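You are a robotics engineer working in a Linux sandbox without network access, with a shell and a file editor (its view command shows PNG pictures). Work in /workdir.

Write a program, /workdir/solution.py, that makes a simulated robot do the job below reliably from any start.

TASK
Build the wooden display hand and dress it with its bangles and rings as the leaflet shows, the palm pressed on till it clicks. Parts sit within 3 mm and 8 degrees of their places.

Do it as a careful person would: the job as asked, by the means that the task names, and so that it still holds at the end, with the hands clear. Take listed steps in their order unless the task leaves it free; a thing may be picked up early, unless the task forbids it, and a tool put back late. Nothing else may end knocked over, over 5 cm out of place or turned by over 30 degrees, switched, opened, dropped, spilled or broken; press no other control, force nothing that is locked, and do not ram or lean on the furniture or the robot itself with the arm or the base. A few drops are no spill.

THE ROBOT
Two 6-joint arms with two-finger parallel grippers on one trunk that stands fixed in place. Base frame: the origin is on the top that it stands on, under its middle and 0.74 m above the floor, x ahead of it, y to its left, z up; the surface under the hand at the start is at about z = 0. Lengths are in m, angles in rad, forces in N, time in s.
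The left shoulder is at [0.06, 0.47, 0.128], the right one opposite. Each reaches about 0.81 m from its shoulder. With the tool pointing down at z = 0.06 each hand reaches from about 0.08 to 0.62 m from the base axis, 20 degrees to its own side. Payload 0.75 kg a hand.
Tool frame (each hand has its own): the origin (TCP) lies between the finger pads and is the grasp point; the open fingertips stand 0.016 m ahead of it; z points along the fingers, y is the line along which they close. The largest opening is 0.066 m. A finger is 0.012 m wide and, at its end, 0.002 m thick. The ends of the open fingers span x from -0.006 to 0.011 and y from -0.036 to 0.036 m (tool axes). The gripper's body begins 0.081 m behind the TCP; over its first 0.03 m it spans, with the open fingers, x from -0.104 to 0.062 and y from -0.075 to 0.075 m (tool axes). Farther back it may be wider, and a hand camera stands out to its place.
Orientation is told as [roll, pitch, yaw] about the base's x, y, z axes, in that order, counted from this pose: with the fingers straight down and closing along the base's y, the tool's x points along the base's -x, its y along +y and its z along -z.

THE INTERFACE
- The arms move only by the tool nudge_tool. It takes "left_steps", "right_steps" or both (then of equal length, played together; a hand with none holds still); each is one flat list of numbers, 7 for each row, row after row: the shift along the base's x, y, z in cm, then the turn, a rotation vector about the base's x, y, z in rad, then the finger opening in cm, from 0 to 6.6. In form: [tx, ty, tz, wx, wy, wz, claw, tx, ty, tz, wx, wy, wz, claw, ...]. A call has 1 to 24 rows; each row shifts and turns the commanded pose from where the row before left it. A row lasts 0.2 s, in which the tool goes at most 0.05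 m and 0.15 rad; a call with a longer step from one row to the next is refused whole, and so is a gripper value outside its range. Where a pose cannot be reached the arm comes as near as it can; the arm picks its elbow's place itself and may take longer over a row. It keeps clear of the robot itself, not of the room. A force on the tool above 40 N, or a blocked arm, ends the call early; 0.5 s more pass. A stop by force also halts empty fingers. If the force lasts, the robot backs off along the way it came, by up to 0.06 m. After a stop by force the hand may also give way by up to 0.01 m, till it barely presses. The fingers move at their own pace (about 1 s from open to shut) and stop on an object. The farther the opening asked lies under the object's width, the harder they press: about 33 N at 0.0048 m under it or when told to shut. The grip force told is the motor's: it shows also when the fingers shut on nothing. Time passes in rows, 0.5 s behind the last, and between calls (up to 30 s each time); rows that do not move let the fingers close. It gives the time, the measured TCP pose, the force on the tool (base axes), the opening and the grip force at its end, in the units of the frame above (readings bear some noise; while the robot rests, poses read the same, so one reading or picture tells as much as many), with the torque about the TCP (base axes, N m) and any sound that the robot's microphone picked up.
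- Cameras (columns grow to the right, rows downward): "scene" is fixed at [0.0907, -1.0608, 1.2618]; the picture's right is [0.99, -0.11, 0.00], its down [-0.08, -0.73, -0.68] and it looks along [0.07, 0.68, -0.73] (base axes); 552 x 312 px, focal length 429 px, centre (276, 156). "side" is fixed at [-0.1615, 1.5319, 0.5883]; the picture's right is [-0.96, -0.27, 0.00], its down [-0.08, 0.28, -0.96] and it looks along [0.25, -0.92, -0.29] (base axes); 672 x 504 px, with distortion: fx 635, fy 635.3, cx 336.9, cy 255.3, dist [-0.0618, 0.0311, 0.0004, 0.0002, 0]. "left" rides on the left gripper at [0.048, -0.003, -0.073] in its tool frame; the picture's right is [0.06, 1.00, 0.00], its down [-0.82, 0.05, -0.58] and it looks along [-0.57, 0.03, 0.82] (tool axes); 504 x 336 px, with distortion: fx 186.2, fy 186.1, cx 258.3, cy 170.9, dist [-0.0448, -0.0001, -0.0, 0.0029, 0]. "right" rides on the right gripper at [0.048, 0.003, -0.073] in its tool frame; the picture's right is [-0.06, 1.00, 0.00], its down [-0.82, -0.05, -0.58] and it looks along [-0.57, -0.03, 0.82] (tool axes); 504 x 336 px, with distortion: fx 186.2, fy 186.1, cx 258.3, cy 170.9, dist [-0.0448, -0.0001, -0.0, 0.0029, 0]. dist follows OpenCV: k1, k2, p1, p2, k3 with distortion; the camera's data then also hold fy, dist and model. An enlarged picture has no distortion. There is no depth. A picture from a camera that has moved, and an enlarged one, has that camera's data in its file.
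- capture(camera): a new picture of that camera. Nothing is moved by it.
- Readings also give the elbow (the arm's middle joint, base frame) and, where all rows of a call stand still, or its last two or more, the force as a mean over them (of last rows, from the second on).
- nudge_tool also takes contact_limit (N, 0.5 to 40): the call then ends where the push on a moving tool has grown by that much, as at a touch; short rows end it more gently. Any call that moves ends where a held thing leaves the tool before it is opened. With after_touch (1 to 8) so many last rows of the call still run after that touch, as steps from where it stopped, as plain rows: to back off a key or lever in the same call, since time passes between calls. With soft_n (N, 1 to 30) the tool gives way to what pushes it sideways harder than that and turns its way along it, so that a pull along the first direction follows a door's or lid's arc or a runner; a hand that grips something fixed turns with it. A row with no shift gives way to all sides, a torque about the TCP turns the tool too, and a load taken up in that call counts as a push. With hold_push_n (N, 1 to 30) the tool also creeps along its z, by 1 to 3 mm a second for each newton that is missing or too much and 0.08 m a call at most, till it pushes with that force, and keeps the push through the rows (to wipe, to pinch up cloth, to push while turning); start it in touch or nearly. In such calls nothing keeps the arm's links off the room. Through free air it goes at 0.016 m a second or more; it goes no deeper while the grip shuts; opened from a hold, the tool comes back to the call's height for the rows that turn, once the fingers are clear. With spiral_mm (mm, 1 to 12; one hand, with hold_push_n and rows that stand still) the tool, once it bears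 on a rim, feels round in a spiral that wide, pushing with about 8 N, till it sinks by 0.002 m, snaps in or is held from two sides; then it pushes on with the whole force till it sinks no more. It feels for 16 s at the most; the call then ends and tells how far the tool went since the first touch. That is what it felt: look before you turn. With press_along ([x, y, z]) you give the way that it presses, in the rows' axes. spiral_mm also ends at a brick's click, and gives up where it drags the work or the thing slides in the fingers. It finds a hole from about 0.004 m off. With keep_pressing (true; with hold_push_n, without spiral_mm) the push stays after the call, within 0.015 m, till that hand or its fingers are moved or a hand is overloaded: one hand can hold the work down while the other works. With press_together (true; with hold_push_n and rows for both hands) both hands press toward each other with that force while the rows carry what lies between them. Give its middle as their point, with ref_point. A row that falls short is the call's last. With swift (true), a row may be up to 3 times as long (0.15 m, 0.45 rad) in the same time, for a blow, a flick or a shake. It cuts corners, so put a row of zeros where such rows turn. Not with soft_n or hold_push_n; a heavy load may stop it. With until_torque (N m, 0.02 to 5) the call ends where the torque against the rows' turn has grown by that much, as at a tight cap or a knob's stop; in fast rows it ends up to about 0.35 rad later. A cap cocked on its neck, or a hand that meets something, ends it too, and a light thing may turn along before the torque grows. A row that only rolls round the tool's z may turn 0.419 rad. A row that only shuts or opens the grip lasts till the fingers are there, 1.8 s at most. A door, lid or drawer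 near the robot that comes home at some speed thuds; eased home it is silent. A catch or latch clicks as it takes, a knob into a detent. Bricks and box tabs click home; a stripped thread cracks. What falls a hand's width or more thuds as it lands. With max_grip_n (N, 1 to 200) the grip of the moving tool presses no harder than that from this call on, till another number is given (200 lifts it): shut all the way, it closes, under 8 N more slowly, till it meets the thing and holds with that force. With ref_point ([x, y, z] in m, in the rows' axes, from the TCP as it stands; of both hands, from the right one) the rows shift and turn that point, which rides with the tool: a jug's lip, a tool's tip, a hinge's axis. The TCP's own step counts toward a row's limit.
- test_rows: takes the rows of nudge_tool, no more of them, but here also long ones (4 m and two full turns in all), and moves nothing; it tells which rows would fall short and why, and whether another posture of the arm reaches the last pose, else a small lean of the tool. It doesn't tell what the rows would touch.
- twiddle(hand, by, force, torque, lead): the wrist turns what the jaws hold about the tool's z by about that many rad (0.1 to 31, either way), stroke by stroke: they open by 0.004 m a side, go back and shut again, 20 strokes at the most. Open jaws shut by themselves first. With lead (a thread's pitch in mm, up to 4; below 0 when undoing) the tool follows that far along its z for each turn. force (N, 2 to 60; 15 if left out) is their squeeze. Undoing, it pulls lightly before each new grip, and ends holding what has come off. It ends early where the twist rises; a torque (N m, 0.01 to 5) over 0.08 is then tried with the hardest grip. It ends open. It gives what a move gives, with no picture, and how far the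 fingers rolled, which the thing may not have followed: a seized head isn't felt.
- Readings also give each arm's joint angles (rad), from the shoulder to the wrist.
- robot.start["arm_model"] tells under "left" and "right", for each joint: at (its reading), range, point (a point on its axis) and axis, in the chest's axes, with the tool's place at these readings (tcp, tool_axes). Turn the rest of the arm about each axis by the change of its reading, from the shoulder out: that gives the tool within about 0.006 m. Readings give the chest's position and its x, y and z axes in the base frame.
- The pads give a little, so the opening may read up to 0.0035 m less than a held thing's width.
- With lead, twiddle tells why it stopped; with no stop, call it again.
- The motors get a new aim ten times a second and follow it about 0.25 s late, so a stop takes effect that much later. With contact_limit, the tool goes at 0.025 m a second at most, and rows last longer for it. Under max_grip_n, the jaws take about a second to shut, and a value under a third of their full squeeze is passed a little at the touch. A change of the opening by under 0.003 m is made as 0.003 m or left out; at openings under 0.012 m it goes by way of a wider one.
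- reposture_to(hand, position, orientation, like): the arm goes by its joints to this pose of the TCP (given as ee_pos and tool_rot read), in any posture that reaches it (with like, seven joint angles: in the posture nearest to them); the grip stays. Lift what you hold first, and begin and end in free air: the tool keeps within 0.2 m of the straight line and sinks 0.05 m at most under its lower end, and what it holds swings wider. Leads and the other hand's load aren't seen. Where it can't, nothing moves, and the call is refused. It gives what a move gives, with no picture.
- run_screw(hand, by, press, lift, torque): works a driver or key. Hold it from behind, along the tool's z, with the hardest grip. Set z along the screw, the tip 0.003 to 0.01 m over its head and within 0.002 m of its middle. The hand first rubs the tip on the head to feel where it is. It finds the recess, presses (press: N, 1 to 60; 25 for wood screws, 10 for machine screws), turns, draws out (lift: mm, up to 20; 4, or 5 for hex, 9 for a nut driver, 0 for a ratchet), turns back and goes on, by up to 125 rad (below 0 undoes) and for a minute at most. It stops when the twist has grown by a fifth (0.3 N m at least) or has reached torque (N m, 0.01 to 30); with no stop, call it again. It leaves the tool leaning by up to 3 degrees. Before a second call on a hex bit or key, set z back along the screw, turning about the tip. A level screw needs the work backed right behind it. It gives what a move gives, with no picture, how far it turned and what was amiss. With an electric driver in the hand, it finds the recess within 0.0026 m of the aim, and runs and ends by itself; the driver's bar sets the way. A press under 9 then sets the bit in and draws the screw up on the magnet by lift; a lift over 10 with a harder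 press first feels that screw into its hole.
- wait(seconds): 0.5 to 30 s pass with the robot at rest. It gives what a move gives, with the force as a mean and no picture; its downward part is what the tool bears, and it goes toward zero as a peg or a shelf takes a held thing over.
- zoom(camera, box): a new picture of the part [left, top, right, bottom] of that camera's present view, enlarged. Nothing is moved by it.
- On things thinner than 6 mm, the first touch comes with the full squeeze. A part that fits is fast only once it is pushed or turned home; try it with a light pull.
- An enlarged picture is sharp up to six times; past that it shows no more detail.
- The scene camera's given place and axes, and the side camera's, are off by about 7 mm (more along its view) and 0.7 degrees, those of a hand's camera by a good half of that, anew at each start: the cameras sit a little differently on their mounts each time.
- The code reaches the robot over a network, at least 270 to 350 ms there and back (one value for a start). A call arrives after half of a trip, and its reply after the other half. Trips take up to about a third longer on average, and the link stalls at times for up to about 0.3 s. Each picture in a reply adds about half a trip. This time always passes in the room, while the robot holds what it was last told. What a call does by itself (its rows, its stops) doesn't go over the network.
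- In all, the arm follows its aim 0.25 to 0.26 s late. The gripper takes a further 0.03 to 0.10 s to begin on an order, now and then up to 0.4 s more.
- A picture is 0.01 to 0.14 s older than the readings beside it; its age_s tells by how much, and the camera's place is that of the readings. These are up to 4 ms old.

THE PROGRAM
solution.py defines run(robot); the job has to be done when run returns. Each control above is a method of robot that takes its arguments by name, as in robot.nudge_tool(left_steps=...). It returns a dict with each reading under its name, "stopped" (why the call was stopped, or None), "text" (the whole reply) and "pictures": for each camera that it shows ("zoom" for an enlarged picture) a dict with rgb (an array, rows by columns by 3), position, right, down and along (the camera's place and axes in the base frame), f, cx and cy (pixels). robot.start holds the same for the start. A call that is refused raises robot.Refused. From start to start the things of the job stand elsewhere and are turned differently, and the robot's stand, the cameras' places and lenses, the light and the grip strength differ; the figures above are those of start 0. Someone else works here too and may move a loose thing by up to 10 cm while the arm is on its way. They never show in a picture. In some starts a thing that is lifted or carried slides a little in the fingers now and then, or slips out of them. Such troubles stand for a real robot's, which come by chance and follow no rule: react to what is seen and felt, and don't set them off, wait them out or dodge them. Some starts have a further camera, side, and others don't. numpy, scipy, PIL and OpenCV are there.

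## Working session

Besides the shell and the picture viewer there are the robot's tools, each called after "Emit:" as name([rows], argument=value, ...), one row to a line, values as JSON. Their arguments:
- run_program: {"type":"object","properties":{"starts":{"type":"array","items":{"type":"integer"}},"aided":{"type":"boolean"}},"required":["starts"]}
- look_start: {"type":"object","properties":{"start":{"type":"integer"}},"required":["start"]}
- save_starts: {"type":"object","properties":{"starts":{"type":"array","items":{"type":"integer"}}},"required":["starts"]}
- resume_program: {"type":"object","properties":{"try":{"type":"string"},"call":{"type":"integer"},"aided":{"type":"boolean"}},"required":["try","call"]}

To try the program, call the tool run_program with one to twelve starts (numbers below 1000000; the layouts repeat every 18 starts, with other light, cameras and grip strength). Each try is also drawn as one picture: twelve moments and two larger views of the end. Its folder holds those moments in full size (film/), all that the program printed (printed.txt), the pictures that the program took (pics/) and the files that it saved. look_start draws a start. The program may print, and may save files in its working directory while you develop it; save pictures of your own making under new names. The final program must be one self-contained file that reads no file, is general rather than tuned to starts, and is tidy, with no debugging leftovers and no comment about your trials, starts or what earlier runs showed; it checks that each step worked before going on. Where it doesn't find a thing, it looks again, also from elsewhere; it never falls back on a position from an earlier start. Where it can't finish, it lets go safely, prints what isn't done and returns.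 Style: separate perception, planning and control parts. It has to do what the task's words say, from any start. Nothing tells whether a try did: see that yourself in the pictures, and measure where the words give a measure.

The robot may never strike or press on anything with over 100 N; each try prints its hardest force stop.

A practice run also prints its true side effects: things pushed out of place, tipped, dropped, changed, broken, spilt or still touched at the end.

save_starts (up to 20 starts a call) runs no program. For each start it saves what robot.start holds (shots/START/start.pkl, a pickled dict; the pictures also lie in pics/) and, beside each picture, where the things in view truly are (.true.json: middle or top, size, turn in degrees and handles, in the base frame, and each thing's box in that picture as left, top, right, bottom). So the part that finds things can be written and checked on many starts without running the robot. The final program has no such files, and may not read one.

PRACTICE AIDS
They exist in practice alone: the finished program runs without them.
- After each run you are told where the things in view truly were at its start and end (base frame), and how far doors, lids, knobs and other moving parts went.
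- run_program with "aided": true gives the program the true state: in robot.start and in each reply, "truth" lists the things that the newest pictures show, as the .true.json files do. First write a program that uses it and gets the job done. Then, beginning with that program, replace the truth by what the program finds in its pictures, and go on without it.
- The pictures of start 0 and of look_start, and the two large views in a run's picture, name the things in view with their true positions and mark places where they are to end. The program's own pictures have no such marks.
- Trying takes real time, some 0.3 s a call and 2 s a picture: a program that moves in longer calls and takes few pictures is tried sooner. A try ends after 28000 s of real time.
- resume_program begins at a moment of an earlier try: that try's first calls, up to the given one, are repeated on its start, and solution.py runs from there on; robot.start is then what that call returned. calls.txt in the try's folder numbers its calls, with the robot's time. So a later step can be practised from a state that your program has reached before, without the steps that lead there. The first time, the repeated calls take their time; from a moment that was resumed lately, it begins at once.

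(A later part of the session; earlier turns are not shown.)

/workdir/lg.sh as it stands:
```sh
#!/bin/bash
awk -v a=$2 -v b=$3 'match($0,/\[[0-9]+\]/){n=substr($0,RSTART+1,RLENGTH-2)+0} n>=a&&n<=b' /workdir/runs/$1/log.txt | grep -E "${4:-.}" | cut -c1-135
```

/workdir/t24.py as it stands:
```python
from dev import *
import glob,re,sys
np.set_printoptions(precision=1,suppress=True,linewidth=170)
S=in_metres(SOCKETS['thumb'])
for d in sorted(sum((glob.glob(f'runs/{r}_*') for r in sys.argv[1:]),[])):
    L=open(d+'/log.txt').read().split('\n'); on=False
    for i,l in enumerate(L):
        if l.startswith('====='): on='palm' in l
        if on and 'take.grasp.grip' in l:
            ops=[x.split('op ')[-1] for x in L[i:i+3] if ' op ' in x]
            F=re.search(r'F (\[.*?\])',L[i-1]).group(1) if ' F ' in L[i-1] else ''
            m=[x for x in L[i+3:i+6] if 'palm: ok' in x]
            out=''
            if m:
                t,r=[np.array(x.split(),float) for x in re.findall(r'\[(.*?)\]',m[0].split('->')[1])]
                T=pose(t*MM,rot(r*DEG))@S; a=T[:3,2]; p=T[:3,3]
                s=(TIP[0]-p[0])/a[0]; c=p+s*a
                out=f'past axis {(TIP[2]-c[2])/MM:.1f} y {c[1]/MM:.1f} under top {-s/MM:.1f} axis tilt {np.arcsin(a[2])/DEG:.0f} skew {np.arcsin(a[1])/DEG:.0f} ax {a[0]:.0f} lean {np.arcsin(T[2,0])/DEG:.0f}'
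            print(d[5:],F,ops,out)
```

Emit:
run_program(starts=[145,148,152,154,158,161,2001,3002,4003,5004,6005,7006])

```text
start 145: the program ran to its end; ended at 992 s after 638 calls; force stops 0; side effects: none; picture: runs/032_start145/film.png
truly, at the start (base frame, m): display foot middle [0.351, 0.036, 0.06], turned 15.0 degrees; wooden wrist middle [0.184, -0.035, 0.038], turned -27.0 degrees; resin bangle middle [0.181, -0.344, 0.008], turned 95.0 degrees; resin bangle middle [0.182, -0.195, 0.008], turned -2.0 degrees; resin bangle middle [0.566, -0.181, 0.008], turned -139.0 degrees; wooden thumb middle [0.396, 0.196, 0.032], turned 31.0 degrees; medium wooden finger middle [0.275, 0.348, 0.049], turned -73.0 degrees; long wooden finger middle [0.3, 0.266, 0.056], turned -73.0 degrees; medium wooden finger middle [0.325, 0.183, 0.049], turned -73.0 degrees; short wooden finger middle [0.288, 0.307, 0.041], turned -73.0 degrees; band ring middle [0.244, 0.249, 0.023], turned -73.0 degrees; band ring middle [0.264, 0.182, 0.023], turned -73.0 degrees; band ring middle [0.223, 0.316, 0.023], turned -73.0 degrees; wooden palm middle [0.381, -0.104, 0.015], turned -14.0 degrees; necklace case middle [0.66, -0.44, 0.053], turned -87.0 degrees; necklace case middle [0.66, -0.44, 0.018], turned -94.0 degrees
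truly, at the end (base frame, m): display foot middle [0.29, 0.034, 0.06], turned 89.0 degrees; wooden wrist middle [0.289, 0.034, 0.058], turned -22.0 degrees; resin bangle middle [0.289, 0.034, 0.028], turned -159.0 degrees; resin bangle middle [0.288, 0.035, 0.043], turned 134.0 degrees; resin bangle middle [0.29, 0.033, 0.058], turned -109.0 degrees; wooden thumb middle [0.284, -0.038, 0.172], turned 65.0 degrees; medium wooden finger middle [0.287, 0.0, 0.211], turned -73.0 degrees; long wooden finger middle [0.289, 0.023, 0.221], turned -62.0 degrees; medium wooden finger middle [0.291, 0.046, 0.211], turned -61.0 degrees; short wooden finger middle [0.292, 0.069, 0.2], turned -74.0 degrees; band ring middle [0.286, 0.001, 0.189], turned -176.0 degrees; band ring middle [0.292, 0.045, 0.189], turned -150.0 degrees; band ring middle [0.29, 0.046, 0.198], turned -67.0 degrees; wooden palm middle [0.289, 0.02, 0.141], turned 85.0 degrees; peg board middle [0.267, 0.256, 0.012], turned -73.0 degrees; leaflet middle [0.584, 0.372, 0.133], turned -97.0 degrees
[233] Fitting the palm: the right arm was stopped in row 4 (right hand): the held thing left the tool; the commanded pose is now the measured one.
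[638] The display hand is built and dressed.

start 148: the program ran to its end; ended at 1024 s after 624 calls; force stops 0; side effects: none; picture: runs/032_start148/film.png
truly, at the start (base frame, m): display foot middle [0.284, 0.135, 0.06], turned 26.0 degrees; wooden wrist middle [0.054, -0.096, 0.038], turned -174.0 degrees; resin bangle middle [0.239, -0.295, 0.008], turned 58.0 degrees; resin bangle middle [0.375, -0.046, 0.008], turned 154.0 degrees; resin bangle middle [0.5, -0.198, 0.008], turned 145.0 degrees; wooden thumb middle [0.345, 0.472, 0.032], turned 150.0 degrees; medium wooden finger middle [0.278, 0.473, 0.049], turned -87.0 degrees; long wooden finger middle [0.283, 0.387, 0.056], turned -87.0 degrees; medium wooden finger middle [0.288, 0.301, 0.049], turned -87.0 degrees; short wooden finger middle [0.281, 0.43, 0.041], turned -87.0 degrees; band ring middle [0.224, 0.384, 0.023], turned -87.0 degrees; band ring middle [0.228, 0.314, 0.023], turned -87.0 degrees; band ring middle [0.22, 0.454, 0.023], turned -87.0 degrees; wooden palm middle [0.076, -0.208, 0.015], turned -11.0 degrees; peg board middle [0.249, 0.385, 0.012], turned -87.0 degrees; necklace case middle [0.66, -0.34, 0.053], turned -87.0 degrees
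truly, at the end (base frame, m): display foot middle [0.268, 0.128, 0.06], turned 92.0 degrees; wooden wrist middle [0.268, 0.128, 0.058], turned -160.0 degrees; resin bangle middle [0.268, 0.129, 0.028], turned -28.0 degrees; resin bangle middle [0.268, 0.129, 0.043], turned 155.0 degrees; resin bangle middle [0.269, 0.129, 0.058], turned -138.0 degrees; wooden thumb middle [0.268, 0.055, 0.172], turned 167.0 degrees; medium wooden finger middle [0.268, 0.094, 0.211], turned -75.0 degrees; long wooden finger middle [0.268, 0.117, 0.221], turned -76.0 degrees; medium wooden finger middle [0.268, 0.14, 0.211], turned -72.0 degrees; short wooden finger middle [0.268, 0.163, 0.2], turned -87.0 degrees; band ring middle [0.267, 0.094, 0.189], turned 102.0 degrees; band ring middle [0.268, 0.139, 0.19], turned -72.0 degrees; band ring middle [0.267, 0.14, 0.199], turned 78.0 degrees; wooden palm middle [0.268, 0.114, 0.141], turned 90.0 degrees; peg board middle [0.248, 0.385, 0.012], turned -86.0 degrees; leaflet middle [0.632, 0.41, 0.133], turned -91.0 degrees
[624] The display hand is built and dressed.

start 152: the program ran to its end; ended at 942 s after 593 calls; force stops 0; side effects: none; picture: runs/032_start152/film.png
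truly, at the start (base frame, m): display foot middle [0.272, -0.022, 0.06], turned 114.0 degrees; wooden wrist middle [0.139, -0.184, 0.038], turned 77.0 degrees; resin bangle middle [0.231, -0.367, 0.008], turned -142.0 degrees; resin bangle middle [0.368, -0.48, 0.008], turned -122.0 degrees; resin bangle middle [0.49, -0.232, 0.008], turned -73.0 degrees; wooden thumb middle [0.407, 0.013, 0.032], turned -65.0 degrees; medium wooden finger middle [0.262, 0.271, 0.049], turned -110.0 degrees; long wooden finger middle [0.233, 0.19, 0.056], turned -110.0 degrees; medium wooden finger middle [0.205, 0.109, 0.049], turned -110.0 degrees; short wooden finger middle [0.248, 0.231, 0.041], turned -110.0 degrees; band ring middle [0.178, 0.21, 0.023], turned -110.0 degrees; band ring middle [0.154, 0.144, 0.023], turned -110.0 degrees; band ring middle [0.201, 0.276, 0.023], turned -110.0 degrees; wooden palm middle [0.341, -0.218, 0.015], turned -160.0 degrees; leaflet middle [0.57, 0.189, 0.133], turned -88.0 degrees; peg board middle [0.202, 0.202, 0.012], turned -110.0 degrees
truly, at the end (base frame, m): display foot middle [0.272, -0.022, 0.06], turned 114.0 degrees; wooden wrist middle [0.272, -0.023, 0.058], turned 70.0 degrees; resin bangle middle [0.271, -0.022, 0.028], turned -28.0 degrees; resin bangle middle [0.271, -0.022, 0.043], turned 4.0 degrees; resin bangle middle [0.273, -0.022, 0.058], turned -1.0 degrees; wooden thumb middle [0.302, -0.089, 0.172], turned -148.0 degrees; medium wooden finger middle [0.286, -0.054, 0.211], turned -96.0 degrees; long wooden finger middle [0.277, -0.033, 0.221], turned -146.0 degrees; medium wooden finger middle [0.268, -0.012, 0.211], turned -68.0 degrees; short wooden finger middle [0.258, 0.009, 0.2], turned -78.0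 degrees; band ring middle [0.286, -0.054, 0.189], turned -93.0 degrees; band ring middle [0.268, -0.011, 0.189], turned -58.0 degrees; band ring middle [0.268, -0.013, 0.198], turned -62.0 degrees; wooden palm middle [0.278, -0.035, 0.141], turned 114.0 degrees; peg board middle [0.202, 0.202, 0.012], turned -109.0 degrees; necklace case middle [0.61, -0.49, 0.053], turned -87.0 degrees
[593] The display hand is built and dressed.

start 154: the program ran to its end; ended at 1032 s after 632 calls; force stops 0; side effects: none; picture: runs/032_start154/film.png
truly, at the start (base frame, m): display foot middle [0.251, -0.08, 0.06], turned -135.0 degrees; wooden wrist middle [0.286, -0.235, 0.038], turned -128.0 degrees; resin bangle middle [0.192, -0.26, 0.008], turned -171.0 degrees; resin bangle middle [0.089, -0.322, 0.008], turned 12.0 degrees; resin bangle middle [0.472, -0.236, 0.008], turned 11.0 degrees; wooden thumb middle [0.287, 0.093, 0.032], turned -119.0 degrees; medium wooden finger middle [0.207, 0.265, 0.049], turned -125.0 degrees; long wooden finger middle [0.157, 0.194, 0.056], turned -125.0 degrees; medium wooden finger middle [0.108, 0.123, 0.049], turned -125.0 degrees; short wooden finger middle [0.182, 0.229, 0.041], turned -125.0 degrees; band ring middle [0.109, 0.228, 0.023], turned -125.0 degrees; band ring middle [0.069, 0.17, 0.023], turned -125.0 degrees; band ring middle [0.149, 0.285, 0.023], turned -125.0 degrees; wooden palm middle [0.263, -0.387, 0.015], turned -159.0 degrees; leaflet middle [0.527, 0.105, 0.133], turned -83.0 degrees; peg board middle [0.13, 0.213, 0.012], turned -125.0 degrees
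truly, at the end (base frame, m): display foot middle [0.193, 0.002, 0.06], turned 165.0 degrees; wooden wrist middle [0.193, 0.003, 0.058], turned -93.0 degrees; resin bangle middle [0.193, 0.004, 0.028], turned 85.0 degrees; resin bangle middle [0.193, 0.003, 0.043], turned -157.0 degrees; resin bangle middle [0.194, 0.002, 0.058], turned -31.0 degrees; wooden thumb middle [0.264, -0.017, 0.172], turned -74.0 degrees; medium wooden finger middle [0.226, -0.007, 0.211], turned -131.0 degrees; long wooden finger middle [0.204, -0.001, 0.221], turned -118.0 degrees; medium wooden finger middle [0.182, 0.005, 0.211], turned -36.0 degrees; short wooden finger middle [0.16, 0.011, 0.2], turned -141.0 degrees; band ring middle [0.226, -0.008, 0.189], turned -71.0 degrees; band ring middle [0.181, 0.006, 0.189], turned -19.0 degrees; band ring middle [0.182, 0.006, 0.198], turned -162.0 degrees; wooden palm middle [0.207, -0.002, 0.141], turned 165.0 degrees; peg board middle [0.13, 0.214, 0.012], turned -124.0 degrees; necklace case middle [0.61, -0.49, 0.053], turned -87.0 degrees
[632] The display hand is built and dressed.

start 158: the program ran to its end; ended at 991 s after 618 calls; force stops 0; side effects: none; picture: runs/032_start158/film.png
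truly, at the start (base frame, m): display foot middle [0.222, -0.059, 0.06], turned -165.0 degrees; wooden wrist middle [0.416, -0.147, 0.038], turned 5.0 degrees; resin bangle middle [0.453, -0.452, 0.008], turned -178.0 degrees; resin bangle middle [0.166, -0.224, 0.008], turned 146.0 degrees; resin bangle middle [0.527, -0.21, 0.008], turned 30.0 degrees; wooden thumb middle [0.283, -0.171, 0.032], turned -50.0 degrees; medium wooden finger middle [0.376, 0.252, 0.049], turned -85.0 degrees; long wooden finger middle [0.383, 0.166, 0.056], turned -85.0 degrees; medium wooden finger middle [0.39, 0.08, 0.049], turned -85.0 degrees; short wooden finger middle [0.379, 0.209, 0.041], turned -85.0 degrees; band ring middle [0.324, 0.161, 0.023], turned -85.0 degrees; band ring middle [0.33, 0.091, 0.023], turned -85.0 degrees; band ring middle [0.318, 0.231, 0.023], turned -85.0 degrees; wooden palm middle [0.312, -0.347, 0.015], turned 101.0 degrees; peg board middle [0.349, 0.163, 0.012], turned -85.0 degrees; leaflet middle [0.635, 0.129, 0.133], turned -94.0 degrees
truly, at the end (base frame, m): display foot middle [0.196, 0.077, 0.06], turned -179.0 degrees; wooden wrist middle [0.196, 0.078, 0.058], turned 36.0 degrees; resin bangle middle [0.196, 0.077, 0.028], turned -177.0 degrees; resin bangle middle [0.197, 0.079, 0.043], turned 31.0 degrees; resin bangle middle [0.196, 0.078, 0.058], turned 67.0 degrees; wooden thumb middle [0.269, 0.076, 0.172], turned 49.0 degrees; medium wooden finger middle [0.23, 0.077, 0.211], turned -158.0 degrees; long wooden finger middle [0.208, 0.076, 0.221], turned -29.0 degrees; medium wooden finger middle [0.185, 0.077, 0.211], turned -15.0 degrees; short wooden finger middle [0.162, 0.077, 0.2], turned -108.0 degrees; band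 ring middle [0.23, 0.077, 0.189], turned -65.0 degrees; band ring middle [0.185, 0.077, 0.189], turned 73.0 degrees; band ring middle [0.186, 0.077, 0.198], turned -6.0 degrees; wooden palm middle [0.21, 0.076, 0.141], turned 179.0 degrees; peg board middle [0.351, 0.162, 0.012], turned -85.0 degrees; necklace case middle [0.66, -0.54, 0.053], turned -87.0 degrees
[167] Fitting the white bangle: the white bangle is not where it was.
[618] The display hand is built and dressed.

start 161: the program ran to its end; ended at 908 s after 585 calls; force stops 0; side effects: none; picture: runs/032_start161/film.png
truly, at the start (base frame, m): display foot middle [0.354, 0.035, 0.06], turned -96.0 degrees; wooden wrist middle [0.185, -0.027, 0.038], turned 49.0 degrees; resin bangle middle [0.108, -0.124, 0.008], turned -1.0 degrees; resin bangle middle [0.396, -0.322, 0.008], turned 65.0 degrees; wooden thumb middle [0.173, 0.047, 0.032], turned 53.0 degrees; medium wooden finger middle [0.285, 0.327, 0.049], turned -105.0 degrees; long wooden finger middle [0.262, 0.244, 0.056], turned -105.0 degrees; medium wooden finger middle [0.239, 0.161, 0.049], turned -105.0 degrees; short wooden finger middle [0.274, 0.285, 0.041], turned -105.0 degrees; band ring middle [0.205, 0.259, 0.023], turned -105.0 degrees; band ring middle [0.187, 0.192, 0.023], turned -105.0 degrees; band ring middle [0.224, 0.327, 0.023], turned -105.0 degrees; wooden palm middle [0.373, -0.162, 0.015], turned 21.0 degrees; necklace case middle [0.61, -0.44, 0.053], turned -87.0 degrees; necklace case middle [0.61, -0.44, 0.018], turned -94.0 degrees; peg board middle [0.23, 0.253, 0.012], turned -105.0 degrees
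truly, at the end (base frame, m): display foot middle [0.279, 0.038, 0.06], turned -171.0 degrees; wooden wrist middle [0.279, 0.039, 0.058], turned 59.0 degrees; resin bangle middle [0.279, 0.038, 0.028], turned 153.0 degrees; resin bangle middle [0.279, 0.038, 0.043], turned 12.0 degrees; resin bangle middle [0.278, 0.04, 0.058], turned 43.0 degrees; wooden thumb middle [0.352, 0.046, 0.172], turned 1.0 degrees; medium wooden finger middle [0.313, 0.042, 0.211], turned -159.0 degrees; long wooden finger middle [0.29, 0.04, 0.221], turned -108.0 degrees; medium wooden finger middle [0.267, 0.037, 0.211], turned -122.0 degrees; short wooden finger middle [0.245, 0.035, 0.2], turned -98.0 degrees; band ring middle [0.313, 0.042, 0.189], turned 76.0 degrees; band ring middle [0.267, 0.036, 0.189], turned -76.0 degrees; band ring middle [0.266, 0.036, 0.198], turned -144.0 degrees; wooden palm middle [0.293, 0.04, 0.141], turned -174.0 degrees; leaflet middle [0.528, 0.393, 0.133], turned -96.0 degrees; peg board middle [0.229, 0.253, 0.012], turned -105.0 degrees
[146] Fitting the white bangle: the green bangle is not where it was.
[585] The display hand is built and dressed.

start 2001: the program ran to its end; ended at 998 s after 601 calls; force stops 0; side effects: none; picture: runs/032_start2001/film.png
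truly, at the start (base frame, m): display foot middle [0.137, 0.081, 0.06], turned -85.0 degrees; wooden wrist middle [0.009, -0.197, 0.038], turned -32.0 degrees; resin bangle middle [0.122, -0.268, 0.008], turned 136.0 degrees; resin bangle middle [0.294, 0.079, 0.008], turned 52.0 degrees; resin bangle middle [0.248, -0.265, 0.008], turned -51.0 degrees; wooden thumb middle [0.0, 0.23, 0.032], turned 144.0 degrees; medium wooden finger middle [0.325, 0.372, 0.049], turned -119.0 degrees; long wooden finger middle [0.284, 0.297, 0.056], turned -119.0 degrees; medium wooden finger middle [0.243, 0.221, 0.049], turned -119.0 degrees; short wooden finger middle [0.305, 0.334, 0.041], turned -119.0 degrees; band ring middle [0.232, 0.325, 0.023], turned -119.0 degrees; band ring middle [0.199, 0.264, 0.023], turned -119.0 degrees; band ring middle [0.266, 0.386, 0.023], turned -119.0 degrees; wooden palm middle [0.14, -0.067, 0.015], turned 163.0 degrees; peg board middle [0.255, 0.313, 0.012], turned -119.0 degrees; leaflet middle [0.501, 0.254, 0.133], turned -99.0 degrees
truly, at the end (base frame, m): display foot middle [0.147, 0.081, 0.06], turned -165.0 degrees; wooden wrist middle [0.147, 0.081, 0.058], turned -40.0 degrees; resin bangle middle [0.147, 0.082, 0.028], turned 47.0 degrees; resin bangle middle [0.148, 0.082, 0.043], turned -34.0 degrees; resin bangle middle [0.148, 0.083, 0.058], turned -111.0 degrees; wooden thumb middle [0.219, 0.096, 0.172], turned -88.0 degrees; medium wooden finger middle [0.181, 0.088, 0.211], turned -141.0 degrees; long wooden finger middle [0.158, 0.083, 0.221], turned -47.0 degrees; medium wooden finger middle [0.136, 0.079, 0.211], turned -39.0 degrees; short wooden finger middle [0.113, 0.074, 0.2], turned -141.0 degrees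; band ring middle [0.182, 0.088, 0.189], turned 65.0 degrees; band ring middle [0.136, 0.079, 0.189], turned -93.0 degrees; band ring middle [0.136, 0.079, 0.198], turned -103.0 degrees; wooden palm middle [0.161, 0.084, 0.141], turned -169.0 degrees; peg board middle [0.254, 0.314, 0.012], turned -119.0 degrees; leaflet middle [0.501, 0.254, 0.133], turned -99.0 degrees
[83] Fitting the wrist: the wrist is not where it was.
[601] The display hand is built and dressed.

start 3002: the program ran to its end; ended at 996 s after 604 calls; force stops 0; side effects: none; picture: runs/032_start3002/film.png
truly, at the start (base frame, m): display foot middle [0.222, -0.059, 0.06], turned -165.0 degrees; wooden wrist middle [0.416, -0.147, 0.038], turned 5.0 degrees; resin bangle middle [0.453, -0.452, 0.008], turned -178.0 degrees; resin bangle middle [0.166, -0.224, 0.008], turned 146.0 degrees; resin bangle middle [0.527, -0.21, 0.008], turned 30.0 degrees; wooden thumb middle [0.283, -0.171, 0.032], turned -50.0 degrees; medium wooden finger middle [0.376, 0.252, 0.049], turned -85.0 degrees; long wooden finger middle [0.383, 0.166, 0.056], turned -85.0 degrees; medium wooden finger middle [0.39, 0.08, 0.049], turned -85.0 degrees; short wooden finger middle [0.379, 0.209, 0.041], turned -85.0 degrees; band ring middle [0.324, 0.161, 0.023], turned -85.0 degrees; band ring middle [0.33, 0.091, 0.023], turned -85.0 degrees; band ring middle [0.318, 0.231, 0.023], turned -85.0 degrees; wooden palm middle [0.312, -0.347, 0.015], turned 101.0 degrees; peg board middle [0.349, 0.163, 0.012], turned -85.0 degrees; leaflet middle [0.635, 0.129, 0.133], turned -94.0 degrees
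truly, at the end (base frame, m): display foot middle [0.192, 0.076, 0.06], turned 177.0 degrees; wooden wrist middle [0.192, 0.077, 0.058], turned 36.0 degrees; resin bangle middle [0.192, 0.076, 0.028], turned -180.0 degrees; resin bangle middle [0.192, 0.078, 0.043], turned 143.0 degrees; resin bangle middle [0.193, 0.077, 0.058], turned 7.0 degrees; wooden thumb middle [0.265, 0.069, 0.172], turned -93.0 degrees; medium wooden finger middle [0.226, 0.073, 0.211], turned -163.0 degrees; long wooden finger middle [0.203, 0.075, 0.221], turned -91.0 degrees; medium wooden finger middle [0.18, 0.077, 0.211], turned -40.0 degrees; short wooden finger middle [0.157, 0.079, 0.2], turned -129.0 degrees; band ring middle [0.225, 0.073, 0.19], turned -153.0 degrees; band ring middle [0.18, 0.076, 0.189], turned 53.0 degrees; band ring middle [0.18, 0.076, 0.198], turned -4.0 degrees; wooden palm middle [0.206, 0.075, 0.141], turned 175.0 degrees; peg board middle [0.35, 0.163, 0.012], turned -85.0 degrees
[604] The display hand is built and dressed.

start 4003: the program ran to its end; ended at 962 s after 596 calls; force stops 0; side effects: none; picture: runs/032_start4003/film.png
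truly, at the start (base frame, m): display foot middle [0.186, -0.062, 0.06], turned -91.0 degrees; wooden wrist middle [0.347, -0.024, 0.038], turned -33.0 degrees; resin bangle middle [0.148, -0.28, 0.008], turned 126.0 degrees; resin bangle middle [0.416, -0.142, 0.008], turned 171.0 degrees; resin bangle middle [0.348, -0.426, 0.008], turned -22.0 degrees; wooden thumb middle [0.208, 0.092, 0.032], turned 118.0 degrees; medium wooden finger middle [0.443, 0.218, 0.049], turned -120.0 degrees; long wooden finger middle [0.4, 0.144, 0.056], turned -120.0 degrees; medium wooden finger middle [0.357, 0.07, 0.049], turned -120.0 degrees; short wooden finger middle [0.422, 0.181, 0.041], turned -120.0 degrees; band ring middle [0.349, 0.174, 0.023], turned -120.0 degrees; band ring middle [0.314, 0.113, 0.023], turned -120.0 degrees; band ring middle [0.384, 0.234, 0.023], turned -120.0 degrees; wooden palm middle [0.423, -0.277, 0.015], turned -179.0 degrees; peg board middle [0.371, 0.161, 0.012], turned -120.0 degrees; leaflet middle [0.602, 0.061, 0.133], turned -90.0 degrees
truly, at the end (base frame, m): display foot middle [0.16, 0.0, 0.06], turned -156.0 degrees; wooden wrist middle [0.16, 0.0, 0.058], turned -18.0 degrees; resin bangle middle [0.159, 0.001, 0.028], turned 120.0 degrees; resin bangle middle [0.159, -0.001, 0.043], turned 147.0 degrees; resin bangle middle [0.16, -0.002, 0.058], turned 21.0 degrees; wooden thumb middle [0.228, 0.028, 0.172], turned 145.0 degrees; medium wooden finger middle [0.192, 0.013, 0.211], turned -106.0 degrees; long wooden finger middle [0.171, 0.004, 0.221], turned -93.0 degrees; medium wooden finger middle [0.15, -0.005, 0.211], turned -164.0 degrees; short wooden finger middle [0.128, -0.013, 0.2], turned -54.0 degrees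; band ring middle [0.192, 0.012, 0.189], turned -159.0 degrees; band ring middle [0.15, -0.006, 0.189], turned 142.0 degrees; band ring middle [0.15, -0.006, 0.198], turned -121.0 degrees; wooden palm middle [0.173, 0.005, 0.141], turned -158.0 degrees; peg board middle [0.371, 0.161, 0.012], turned -120.0 degrees
[596] The display hand is built and dressed.

start 5004: the program ran to its end; ended at 518 s after 259 calls; force stops 0; side effects: none; picture: runs/032_start5004/film.png
truly, at the start (base frame, m): display foot middle [0.314, 0.021, 0.06], turned 60.0 degrees; wooden wrist middle [0.111, 0.251, 0.038], turned -161.0 degrees; resin bangle middle [0.403, -0.148, 0.008], turned -28.0 degrees; resin bangle middle [0.165, -0.046, 0.008], turned 79.0 degrees; resin bangle middle [0.2, -0.257, 0.008], turned -170.0 degrees; wooden thumb middle [0.072, 0.034, 0.032], turned 154.0 degrees; medium wooden finger middle [0.255, 0.349, 0.049], turned -62.0 degrees; long wooden finger middle [0.295, 0.273, 0.056], turned -62.0 degrees; medium wooden finger middle [0.335, 0.197, 0.049], turned -62.0 degrees; short wooden finger middle [0.275, 0.311, 0.041], turned -62.0 degrees; band ring middle [0.243, 0.245, 0.023], turned -62.0 degrees; band ring middle [0.276, 0.184, 0.023], turned -62.0 degrees; band ring middle [0.21, 0.307, 0.023], turned -62.0 degrees; wooden palm middle [0.36, -0.349, 0.015], turned 178.0 degrees; leaflet middle [0.506, 0.338, 0.133], turned -90.0 degrees; peg board middle [0.265, 0.257, 0.012], turned -62.0 degrees
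truly, at the end (base frame, m): display foot middle [0.314, 0.021, 0.06], turned 60.0 degrees; wooden wrist middle [0.313, 0.022, 0.058], turned -152.0 degrees; resin bangle middle [0.313, 0.021, 0.028], turned 2.0 degrees; resin bangle middle [0.313, 0.021, 0.043], turned 49.0 degrees; resin bangle middle [0.313, 0.023, 0.058], turned 161.0 degrees; wooden thumb middle [0.072, 0.034, 0.032], turned 154.0 degrees; medium wooden finger middle [0.255, 0.349, 0.049], turned -62.0 degrees; long wooden finger middle [0.295, 0.273, 0.056], turned -62.0 degrees; medium wooden finger middle [0.335, 0.197, 0.049], turned -62.0 degrees; short wooden finger middle [0.275, 0.311, 0.041], turned -62.0 degrees; band ring middle [0.243, 0.245, 0.023], turned -62.0 degrees; band ring middle [0.276, 0.184, 0.023], turned -62.0 degrees; band ring middle [0.21, 0.307, 0.023], turned -62.0 degrees; wooden palm middle [0.36, -0.349, 0.015], turned 178.0 degrees; leaflet middle [0.506, 0.338, 0.133], turned -90.0 degrees; peg board middle [0.265, 0.257, 0.012], turned -62.0 degrees
[188] Fitting the palm: no hand can take the palm and seat it.
[194] Fitting the palm: no hand can take the palm and seat it.
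[200] Fitting the palm: no hand can take the palm and seat it.
[206] Fitting the palm: no hand can take the palm and seat it.
[212] Fitting the palm: no hand can take the palm and seat it.
[218] Fitting the palm: no hand can take the palm and seat it.
[224] Fitting the palm: no hand can take the palm and seat it.
[230] Fitting the palm: no hand can take the palm and seat it.
[236] Fitting the palm: no hand can take the palm and seat it.
[242] Fitting the palm: no hand can take the palm and seat it.
[248] Fitting the palm: no hand can take the palm and seat it.
[254] Fitting the palm: no hand can take the palm and seat it.
[254] Stopping: the palm could not be fitted.
[259] Not done: palm, thumb, index, middle, third, little, gold ring, silver ring, blue ring.

start 6005: the program ran to its end; ended at 999 s after 635 calls; force stops 0; side effects: none; picture: runs/032_start6005/film.png
truly, at the start (base frame, m): display foot middle [0.404, -0.096, 0.06], turned -102.0 degrees; wooden wrist middle [0.136, -0.321, 0.038], turned -14.0 degrees; resin bangle middle [0.218, -0.495, 0.008], turned -50.0 degrees; resin bangle middle [0.376, -0.364, 0.008], turned 121.0 degrees; resin bangle middle [0.342, -0.506, 0.008], turned 85.0 degrees; wooden thumb middle [0.207, -0.041, 0.032], turned 71.0 degrees; medium wooden finger middle [0.213, 0.24, 0.049], turned -61.0 degrees; long wooden finger middle [0.255, 0.165, 0.056], turned -61.0 degrees; medium wooden finger middle [0.297, 0.09, 0.049], turned -61.0 degrees; short wooden finger middle [0.234, 0.202, 0.041], turned -61.0 degrees; band ring middle [0.204, 0.136, 0.023], turned -61.0 degrees; band ring middle [0.238, 0.075, 0.023], turned -61.0 degrees; band ring middle [0.169, 0.197, 0.023], turned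 -61.0 degrees; wooden palm middle [0.211, -0.191, 0.015], turned 40.0 degrees; peg board middle [0.226, 0.149, 0.012], turned -61.0 degrees; leaflet middle [0.594, 0.243, 0.133], turned -107.0 degrees
truly, at the end (base frame, m): display foot middle [0.317, -0.037, 0.06], turned 153.0 degrees; wooden wrist middle [0.317, -0.035, 0.058], turned -118.0 degrees; resin bangle middle [0.317, -0.036, 0.028], turned -159.0 degrees; resin bangle middle [0.319, -0.036, 0.043], turned 50.0 degrees; resin bangle middle [0.318, -0.036, 0.058], turned 29.0 degrees; wooden thumb middle [0.38, -0.074, 0.172], turned 59.0 degrees; medium wooden finger middle [0.347, -0.054, 0.211], turned -167.0 degrees; long wooden finger middle [0.327, -0.042, 0.221], turned -31.0 degrees; medium wooden finger middle [0.307, -0.031, 0.211], turned -40.0 degrees; short wooden finger middle [0.287, -0.019, 0.2], turned -87.0 degrees; band ring middle [0.348, -0.054, 0.189], turned -14.0 degrees; band ring middle [0.307, -0.03, 0.189], turned 73.0 degrees; band ring middle [0.307, -0.032, 0.198], turned 75.0 degrees; wooden palm middle [0.329, -0.044, 0.141], turned 150.0 degrees; peg board middle [0.225, 0.15, 0.012], turned -61.0 degrees; leaflet middle [0.594, 0.243, 0.133], turned -107.0 degrees
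[635] The display hand is built and dressed.

start 7006: the program ran to its end; ended at 972 s after 625 calls; force stops 0; side effects: none; picture: runs/032_start7006/film.png
truly, at the start (base frame, m): display foot middle [0.284, 0.135, 0.06], turned 26.0 degrees; wooden wrist middle [0.054, -0.096, 0.038], turned -174.0 degrees; resin bangle middle [0.239, -0.295, 0.008], turned 58.0 degrees; resin bangle middle [0.375, -0.046, 0.008], turned 154.0 degrees; resin bangle middle [0.5, -0.198, 0.008], turned 145.0 degrees; wooden thumb middle [0.345, 0.472, 0.032], turned 150.0 degrees; medium wooden finger middle [0.278, 0.473, 0.049], turned -87.0 degrees; long wooden finger middle [0.283, 0.387, 0.056], turned -87.0 degrees; medium wooden finger middle [0.288, 0.301, 0.049], turned -87.0 degrees; short wooden finger middle [0.281, 0.43, 0.041], turned -87.0 degrees; band ring middle [0.224, 0.384, 0.023], turned -87.0 degrees; band ring middle [0.228, 0.314, 0.023], turned -87.0 degrees; band ring middle [0.22, 0.454, 0.023], turned -87.0 degrees; wooden palm middle [0.076, -0.208, 0.015], turned -11.0 degrees; necklace case middle [0.66, -0.34, 0.053], turned -87.0 degrees; peg board middle [0.249, 0.385, 0.012], turned -87.0 degrees
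truly, at the end (base frame, m): display foot middle [0.269, 0.081, 0.06], turned 171.0 degrees; wooden wrist middle [0.269, 0.081, 0.058], turned -94.0 degrees; resin bangle middle [0.268, 0.082, 0.028], turned -10.0 degrees; resin bangle middle [0.27, 0.08, 0.043], turned 166.0 degrees; resin bangle middle [0.268, 0.082, 0.058], turned 137.0 degrees; wooden thumb middle [0.341, 0.067, 0.172], turned -119.0 degrees; medium wooden finger middle [0.303, 0.075, 0.211], turned -74.0 degrees; long wooden finger middle [0.28, 0.079, 0.221], turned -34.0 degrees; medium wooden finger middle [0.258, 0.083, 0.211], turned -40.0 degrees; short wooden finger middle [0.236, 0.088, 0.2], turned -37.0 degrees; band ring middle [0.303, 0.075, 0.189], turned -106.0 degrees; band ring middle [0.259, 0.083, 0.189], turned 7.0 degrees; band ring middle [0.258, 0.083, 0.198], turned 157.0 degrees; wooden palm middle [0.283, 0.079, 0.141], turned 169.0 degrees; peg board middle [0.251, 0.387, 0.012], turned -86.0 degrees; leaflet middle [0.632, 0.41, 0.133], turned -91.0 degrees
[625] The display hand is built and dressed.
```

```bash
cd /workdir; grep -E "SURVEYED|SLID" runs/032_start5004/log.txt | cut -c1-420; grep -E "case|leaflet" runs/032_start5004/log.txt | grep -v SURV | cut -c1-130 | head; ./lg.sh 032_start145 222 260 "take|palm" | cut -c1-120; python3 t24.py 032 | cut -c1-130
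```

```text
SURVEYED 35 ['board [264. 258.] -62', 'palm [ 354. -352.] 177', 'red bangle [ 399. -149.] 0', 'case [ 550. -445.] -87', 'leaflet [483. 337.] -90', 'foot [311.  21.] 60', 'wrist [109. 253.] 0', 'white bangle [160. -44.] 0', 'green bangle [ 195. -257.] 0', 'thumb [68. 34.] -0'] [-0.96, -0.39, 1.0] [-86, 0, 86, -43, 0, 70, -70]
    [5] GUESS leaflet x60 sup 0.93 sh 0.66 sur 1.8 score 280 at [508.9 323.3  -2.2] [ -2.9  -3.1 -94.6] 1.1s
    [7] GUESS leaflet x60 sup 0.42 sh 0.76 sur 2.8 score -68 at [ 525.1 -212.3  -30.7] [  -2.5   -6.4 -106.4] 1.1s
    [13] GUESS case x24 sup 0.90 sh 1.00 sur 2.3 score 534 at [ 543.  -438.     2.9] [ -4.7   4.6 -86.7] 1.1s
    [15] GUESS leaflet x60 sup 1.00 sh 0.62 sur 4.5 score 357 at [499.3 341.8   9.8] [ -3.1   2.7 -90. ] 2.1s
    [25] GUESS leaflet x60 sup 1.00 sh 0.67 sur 1.5 score 387 at [500.4 338.4   5. ] [ -3.5   2.6 -90.3] 2.5s
    [222] MOVED palm
    [222] r palm: ok sup 0.95 sh 0.92 sur 2.0 d [ -9.3  -0.3 -11.2] -> [407.6 -64.6  18.8] [ 94.4 -11.9 -10.7]
    [223] r palm: ok sup 0.96 sh 0.92 sur 0.9 d [-0.6  0.3  0.1] -> [406.8 -64.3  18.9] [ 94.3 -11.7 -10.6]
  [224] 372s r take.grasp.line rows 4 F [1.7 3.1 4.1] lead [ -8  -7  10  -8 -13  -6] op 28.8
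    [225] r palm: ok sup 0.93 sh 0.90 sur 0.9 d [-0.1 -0.3 -0.3] -> [406.8 -64.   18.8] [ 94.3 -11.6 -10.5]
  [226] 374s r take.grasp.settle rows 2 F [-0.1  3.2  4. ] lead [-10  -5   8  -4 -12  -6] op 28.8
  [227] 376s r take.grasp.settle rows 2 F [-0.4  1.3  3.3] lead [ -8  -6   7  -6 -11  -3] op 28.8
  [228] 377s r take.grasp.settle rows 2 F [-2.7 -3.1  2.6] lead [ -7  -7   5  -7 -15  -2] op 28.8
  [229] 378s r take.grasp.settle rows 2 F [-4.2 -6.7  2.2] lead [ -7  -9   0  -7 -17   2] op 28.8
  [230] 380s r take.grasp.line rows 5 F [-5.1 -4.7  5.3] lead [-9 -2 -9 -2 -9  1] op 28.6
  [231] 381s r take.grasp.grip rows 1 F [ -6.4 -10.9   3.2] lead [-8 -5 -5 -1 -9 -2] op 21.7
  [232] 384s r take.shift.line rows 7 F [-0.3 -0.8 -7.6] lead [ -4 -45  -8  -3  -6  -6] op 21.6
  [233] 386s r take.shift.line rows 4 F [1.4 2.7 1.2] lead [ -5 -23   2  -4  -9  -2] op 0.0
Fitting the palm: the right arm was stopped in row 4 (right hand): the held thing left the tool; the commanded pose is n
    [240] MOVED palm
    [240] r palm: ok sup 0.93 sh 1.00 sur 1.0 d [-4.7 -0.4  7.6] -> [401.1 -69.5  18.7] [ 93.6 -14.1 -12.7]
    [242] r palm: ok sup 0.89 sh 0.92 sur 1.4 d [ 1.   0.3 -1.4] -> [401.8 -68.8  18.7] [ 93.8 -14.2 -12.4]
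    [243] r palm: ok sup 0.94 sh 0.92 sur 1.2 d [-0.5  0.6  0.1] -> [401.2 -69.2  18.8] [ 93.9 -14.  -12.4]
  [244] 404s r take.grasp.line rows 4 F [1.2 2.9 5. ] lead [ -8 -13  14  -9 -16   3] op 29.0
    [245] r palm: ok sup 0.91 sh 0.90 sur 0.4 d [ 0.1 -0.1  0. ] -> [401.3 -69.1  18.8] [ 93.9 -14.  -12.4]
  [246] 406s r take.grasp.settle rows 2 F [1.6 3.9 4.6] lead [ -7 -14  15  -9 -14   3] op 29.0
  [247] 407s r take.grasp.settle rows 2 F [0.9 2.3 4.1] lead [ -6 -11  11  -9 -12   2] op 29.0
  [248] 409s r take.grasp.line rows 6 F [-1.6  0.5  5.9] lead [ -9 -10  12 -17 -17  12] op 29.0
  [249] 410s r take.grasp.grip rows 1 F [-3.6 -4.4  5.8] lead [ -9 -12  13 -13 -20   3] op 22.1
  [250] 413s r take.shift.line rows 7 F [-1.8 -2.2 -7.3] lead [ -6 -51  -4  -8  -6  -2] op 21.6
  [251] 414s r take.shift.line rows 4 F [-1.2 -0.7 -8.8] lead [ -6 -45  -7  -7 -10   3] op 21.6
    [252] r palm: ok sup 0.91 sh 0.86 sur 1.5 d [-0.9 -3.3 -0.9] -> [-72.5 -30.   35.7] [ -78.2   78.6 -100.9]
    [255] l palm: ok sup 0.96 sh 0.95 sur 0.9 d [ 0.6 -0.1 -1.7] -> [-73.2 -30.   35.8] [ -77.7   78.5 -101. ]
    [256] r palm: ok sup 0.89 sh 0.86 sur 1.6 d [-0.9 -0.7 -0. ] -> [-72.6 -30.5  35.7] [ -78.2   78.2 -100.8]
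    [255] l palm: ok sup 0.97 sh 0.95 sur 0.4 d [ 0.   0.1 -0. ] -> [-72.6 -30.6  35.6] [ -78.2   78.2 -100.7]
  OFFSET palm before [ 2.9  1.5 50.4] now [ 1.9  0.7 47.2] tilt 1.1 entry 25
    [258] l palm: ok sup 0.93 sh 0.94 sur 0.4 d [ 0.1 -0.1 -0.2] -> [-72.6 -30.6  35.7] [ -78.1   78.3 -100.6]
    [259] r palm: ok sup 0.90 sh 0.86 sur 0.8 d [-0.2 -0.2  0. ] -> [-72.5 -30.4  35.8] [ -78.3   78.3 -100.7]
    [258] l palm: ok sup 0.94 sh 0.94 sur 0.4 d [0.  0.1 0. ] -> [-72.5 -30.4  35.8] [ -78.3   78.3 -100.7]
  OFFSET palm before [-0.4  0.2 32.1] now [-0.8  0.3 31. ] tilt 0.7 entry 25
032_start145 [-5.1 -4.7  5.3] ['21.7', '21.6'] 
032_start145 [-1.6  0.5  5.9] ['22.1', '21.6', '21.6'] past axis 6.1 y -0.1 under top 2.0 axis tilt -10 skew -1 ax 1 lean 20
032_start148 [-5.4 -7.  15.8] ['22.6', '21.7', '21.7'] past axis 7.7 y 0.2 under top 2.2 axis tilt -25 skew 1 ax -1 lean 18
032_start152 [11.1  9.9 -2.3] ['22.6', '21.5', '21.5'] past axis 5.5 y -0.4 under top 1.9 axis tilt -17 skew -2 ax 1 lean 13
032_start154 [1.5 1.3 4.3] ['22.0', '21.6', '21.6'] past axis 6.5 y 0.2 under top 3.7 axis tilt -11 skew 0 ax -1 lean 21
032_start158 [ 0.2 -4.1 12.4] ['21.9', '21.6', '21.6'] past axis 6.9 y 0.2 under top 1.5 axis tilt -13 skew 0 ax -1 lean 20
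032_start161 [-6.7 -6.2 -0.1] ['22.7', '21.7', '21.7'] past axis 6.4 y 0.2 under top 2.3 axis tilt -17 skew 1 ax -1 lean 20
032_start2001 [ 5.9  1.4 13.8] ['21.6', '21.6', '21.6'] past axis 7.5 y 0.1 under top 1.7 axis tilt -13 skew -0 ax -1 lean 20
032_start3002 [ 3.1 -3.5 12.1] ['21.8', '21.5', '21.5'] past axis 6.6 y 0.2 under top 2.3 axis tilt -13 skew 1 ax -1 lean 21
032_start4003 [16.3  5.3 -1.1] ['21.6', '21.6', '21.6'] past axis 5.3 y -0.2 under top 4.5 axis tilt -1 skew 0 ax -1 lean 20
032_start6005 [-2.2 -1.4  6.4] ['22.8', '21.6', '21.6'] past axis 6.1 y 0.2 under top 3.2 axis tilt -3 skew -0 ax -1 lean 21
032_start7006 [-4.5 -1.4 14.2] ['22.0', '21.6', '21.6'] past axis 7.4 y 0.1 under top 1.8 axis tilt -13 skew 0 ax -1 lean 20
```

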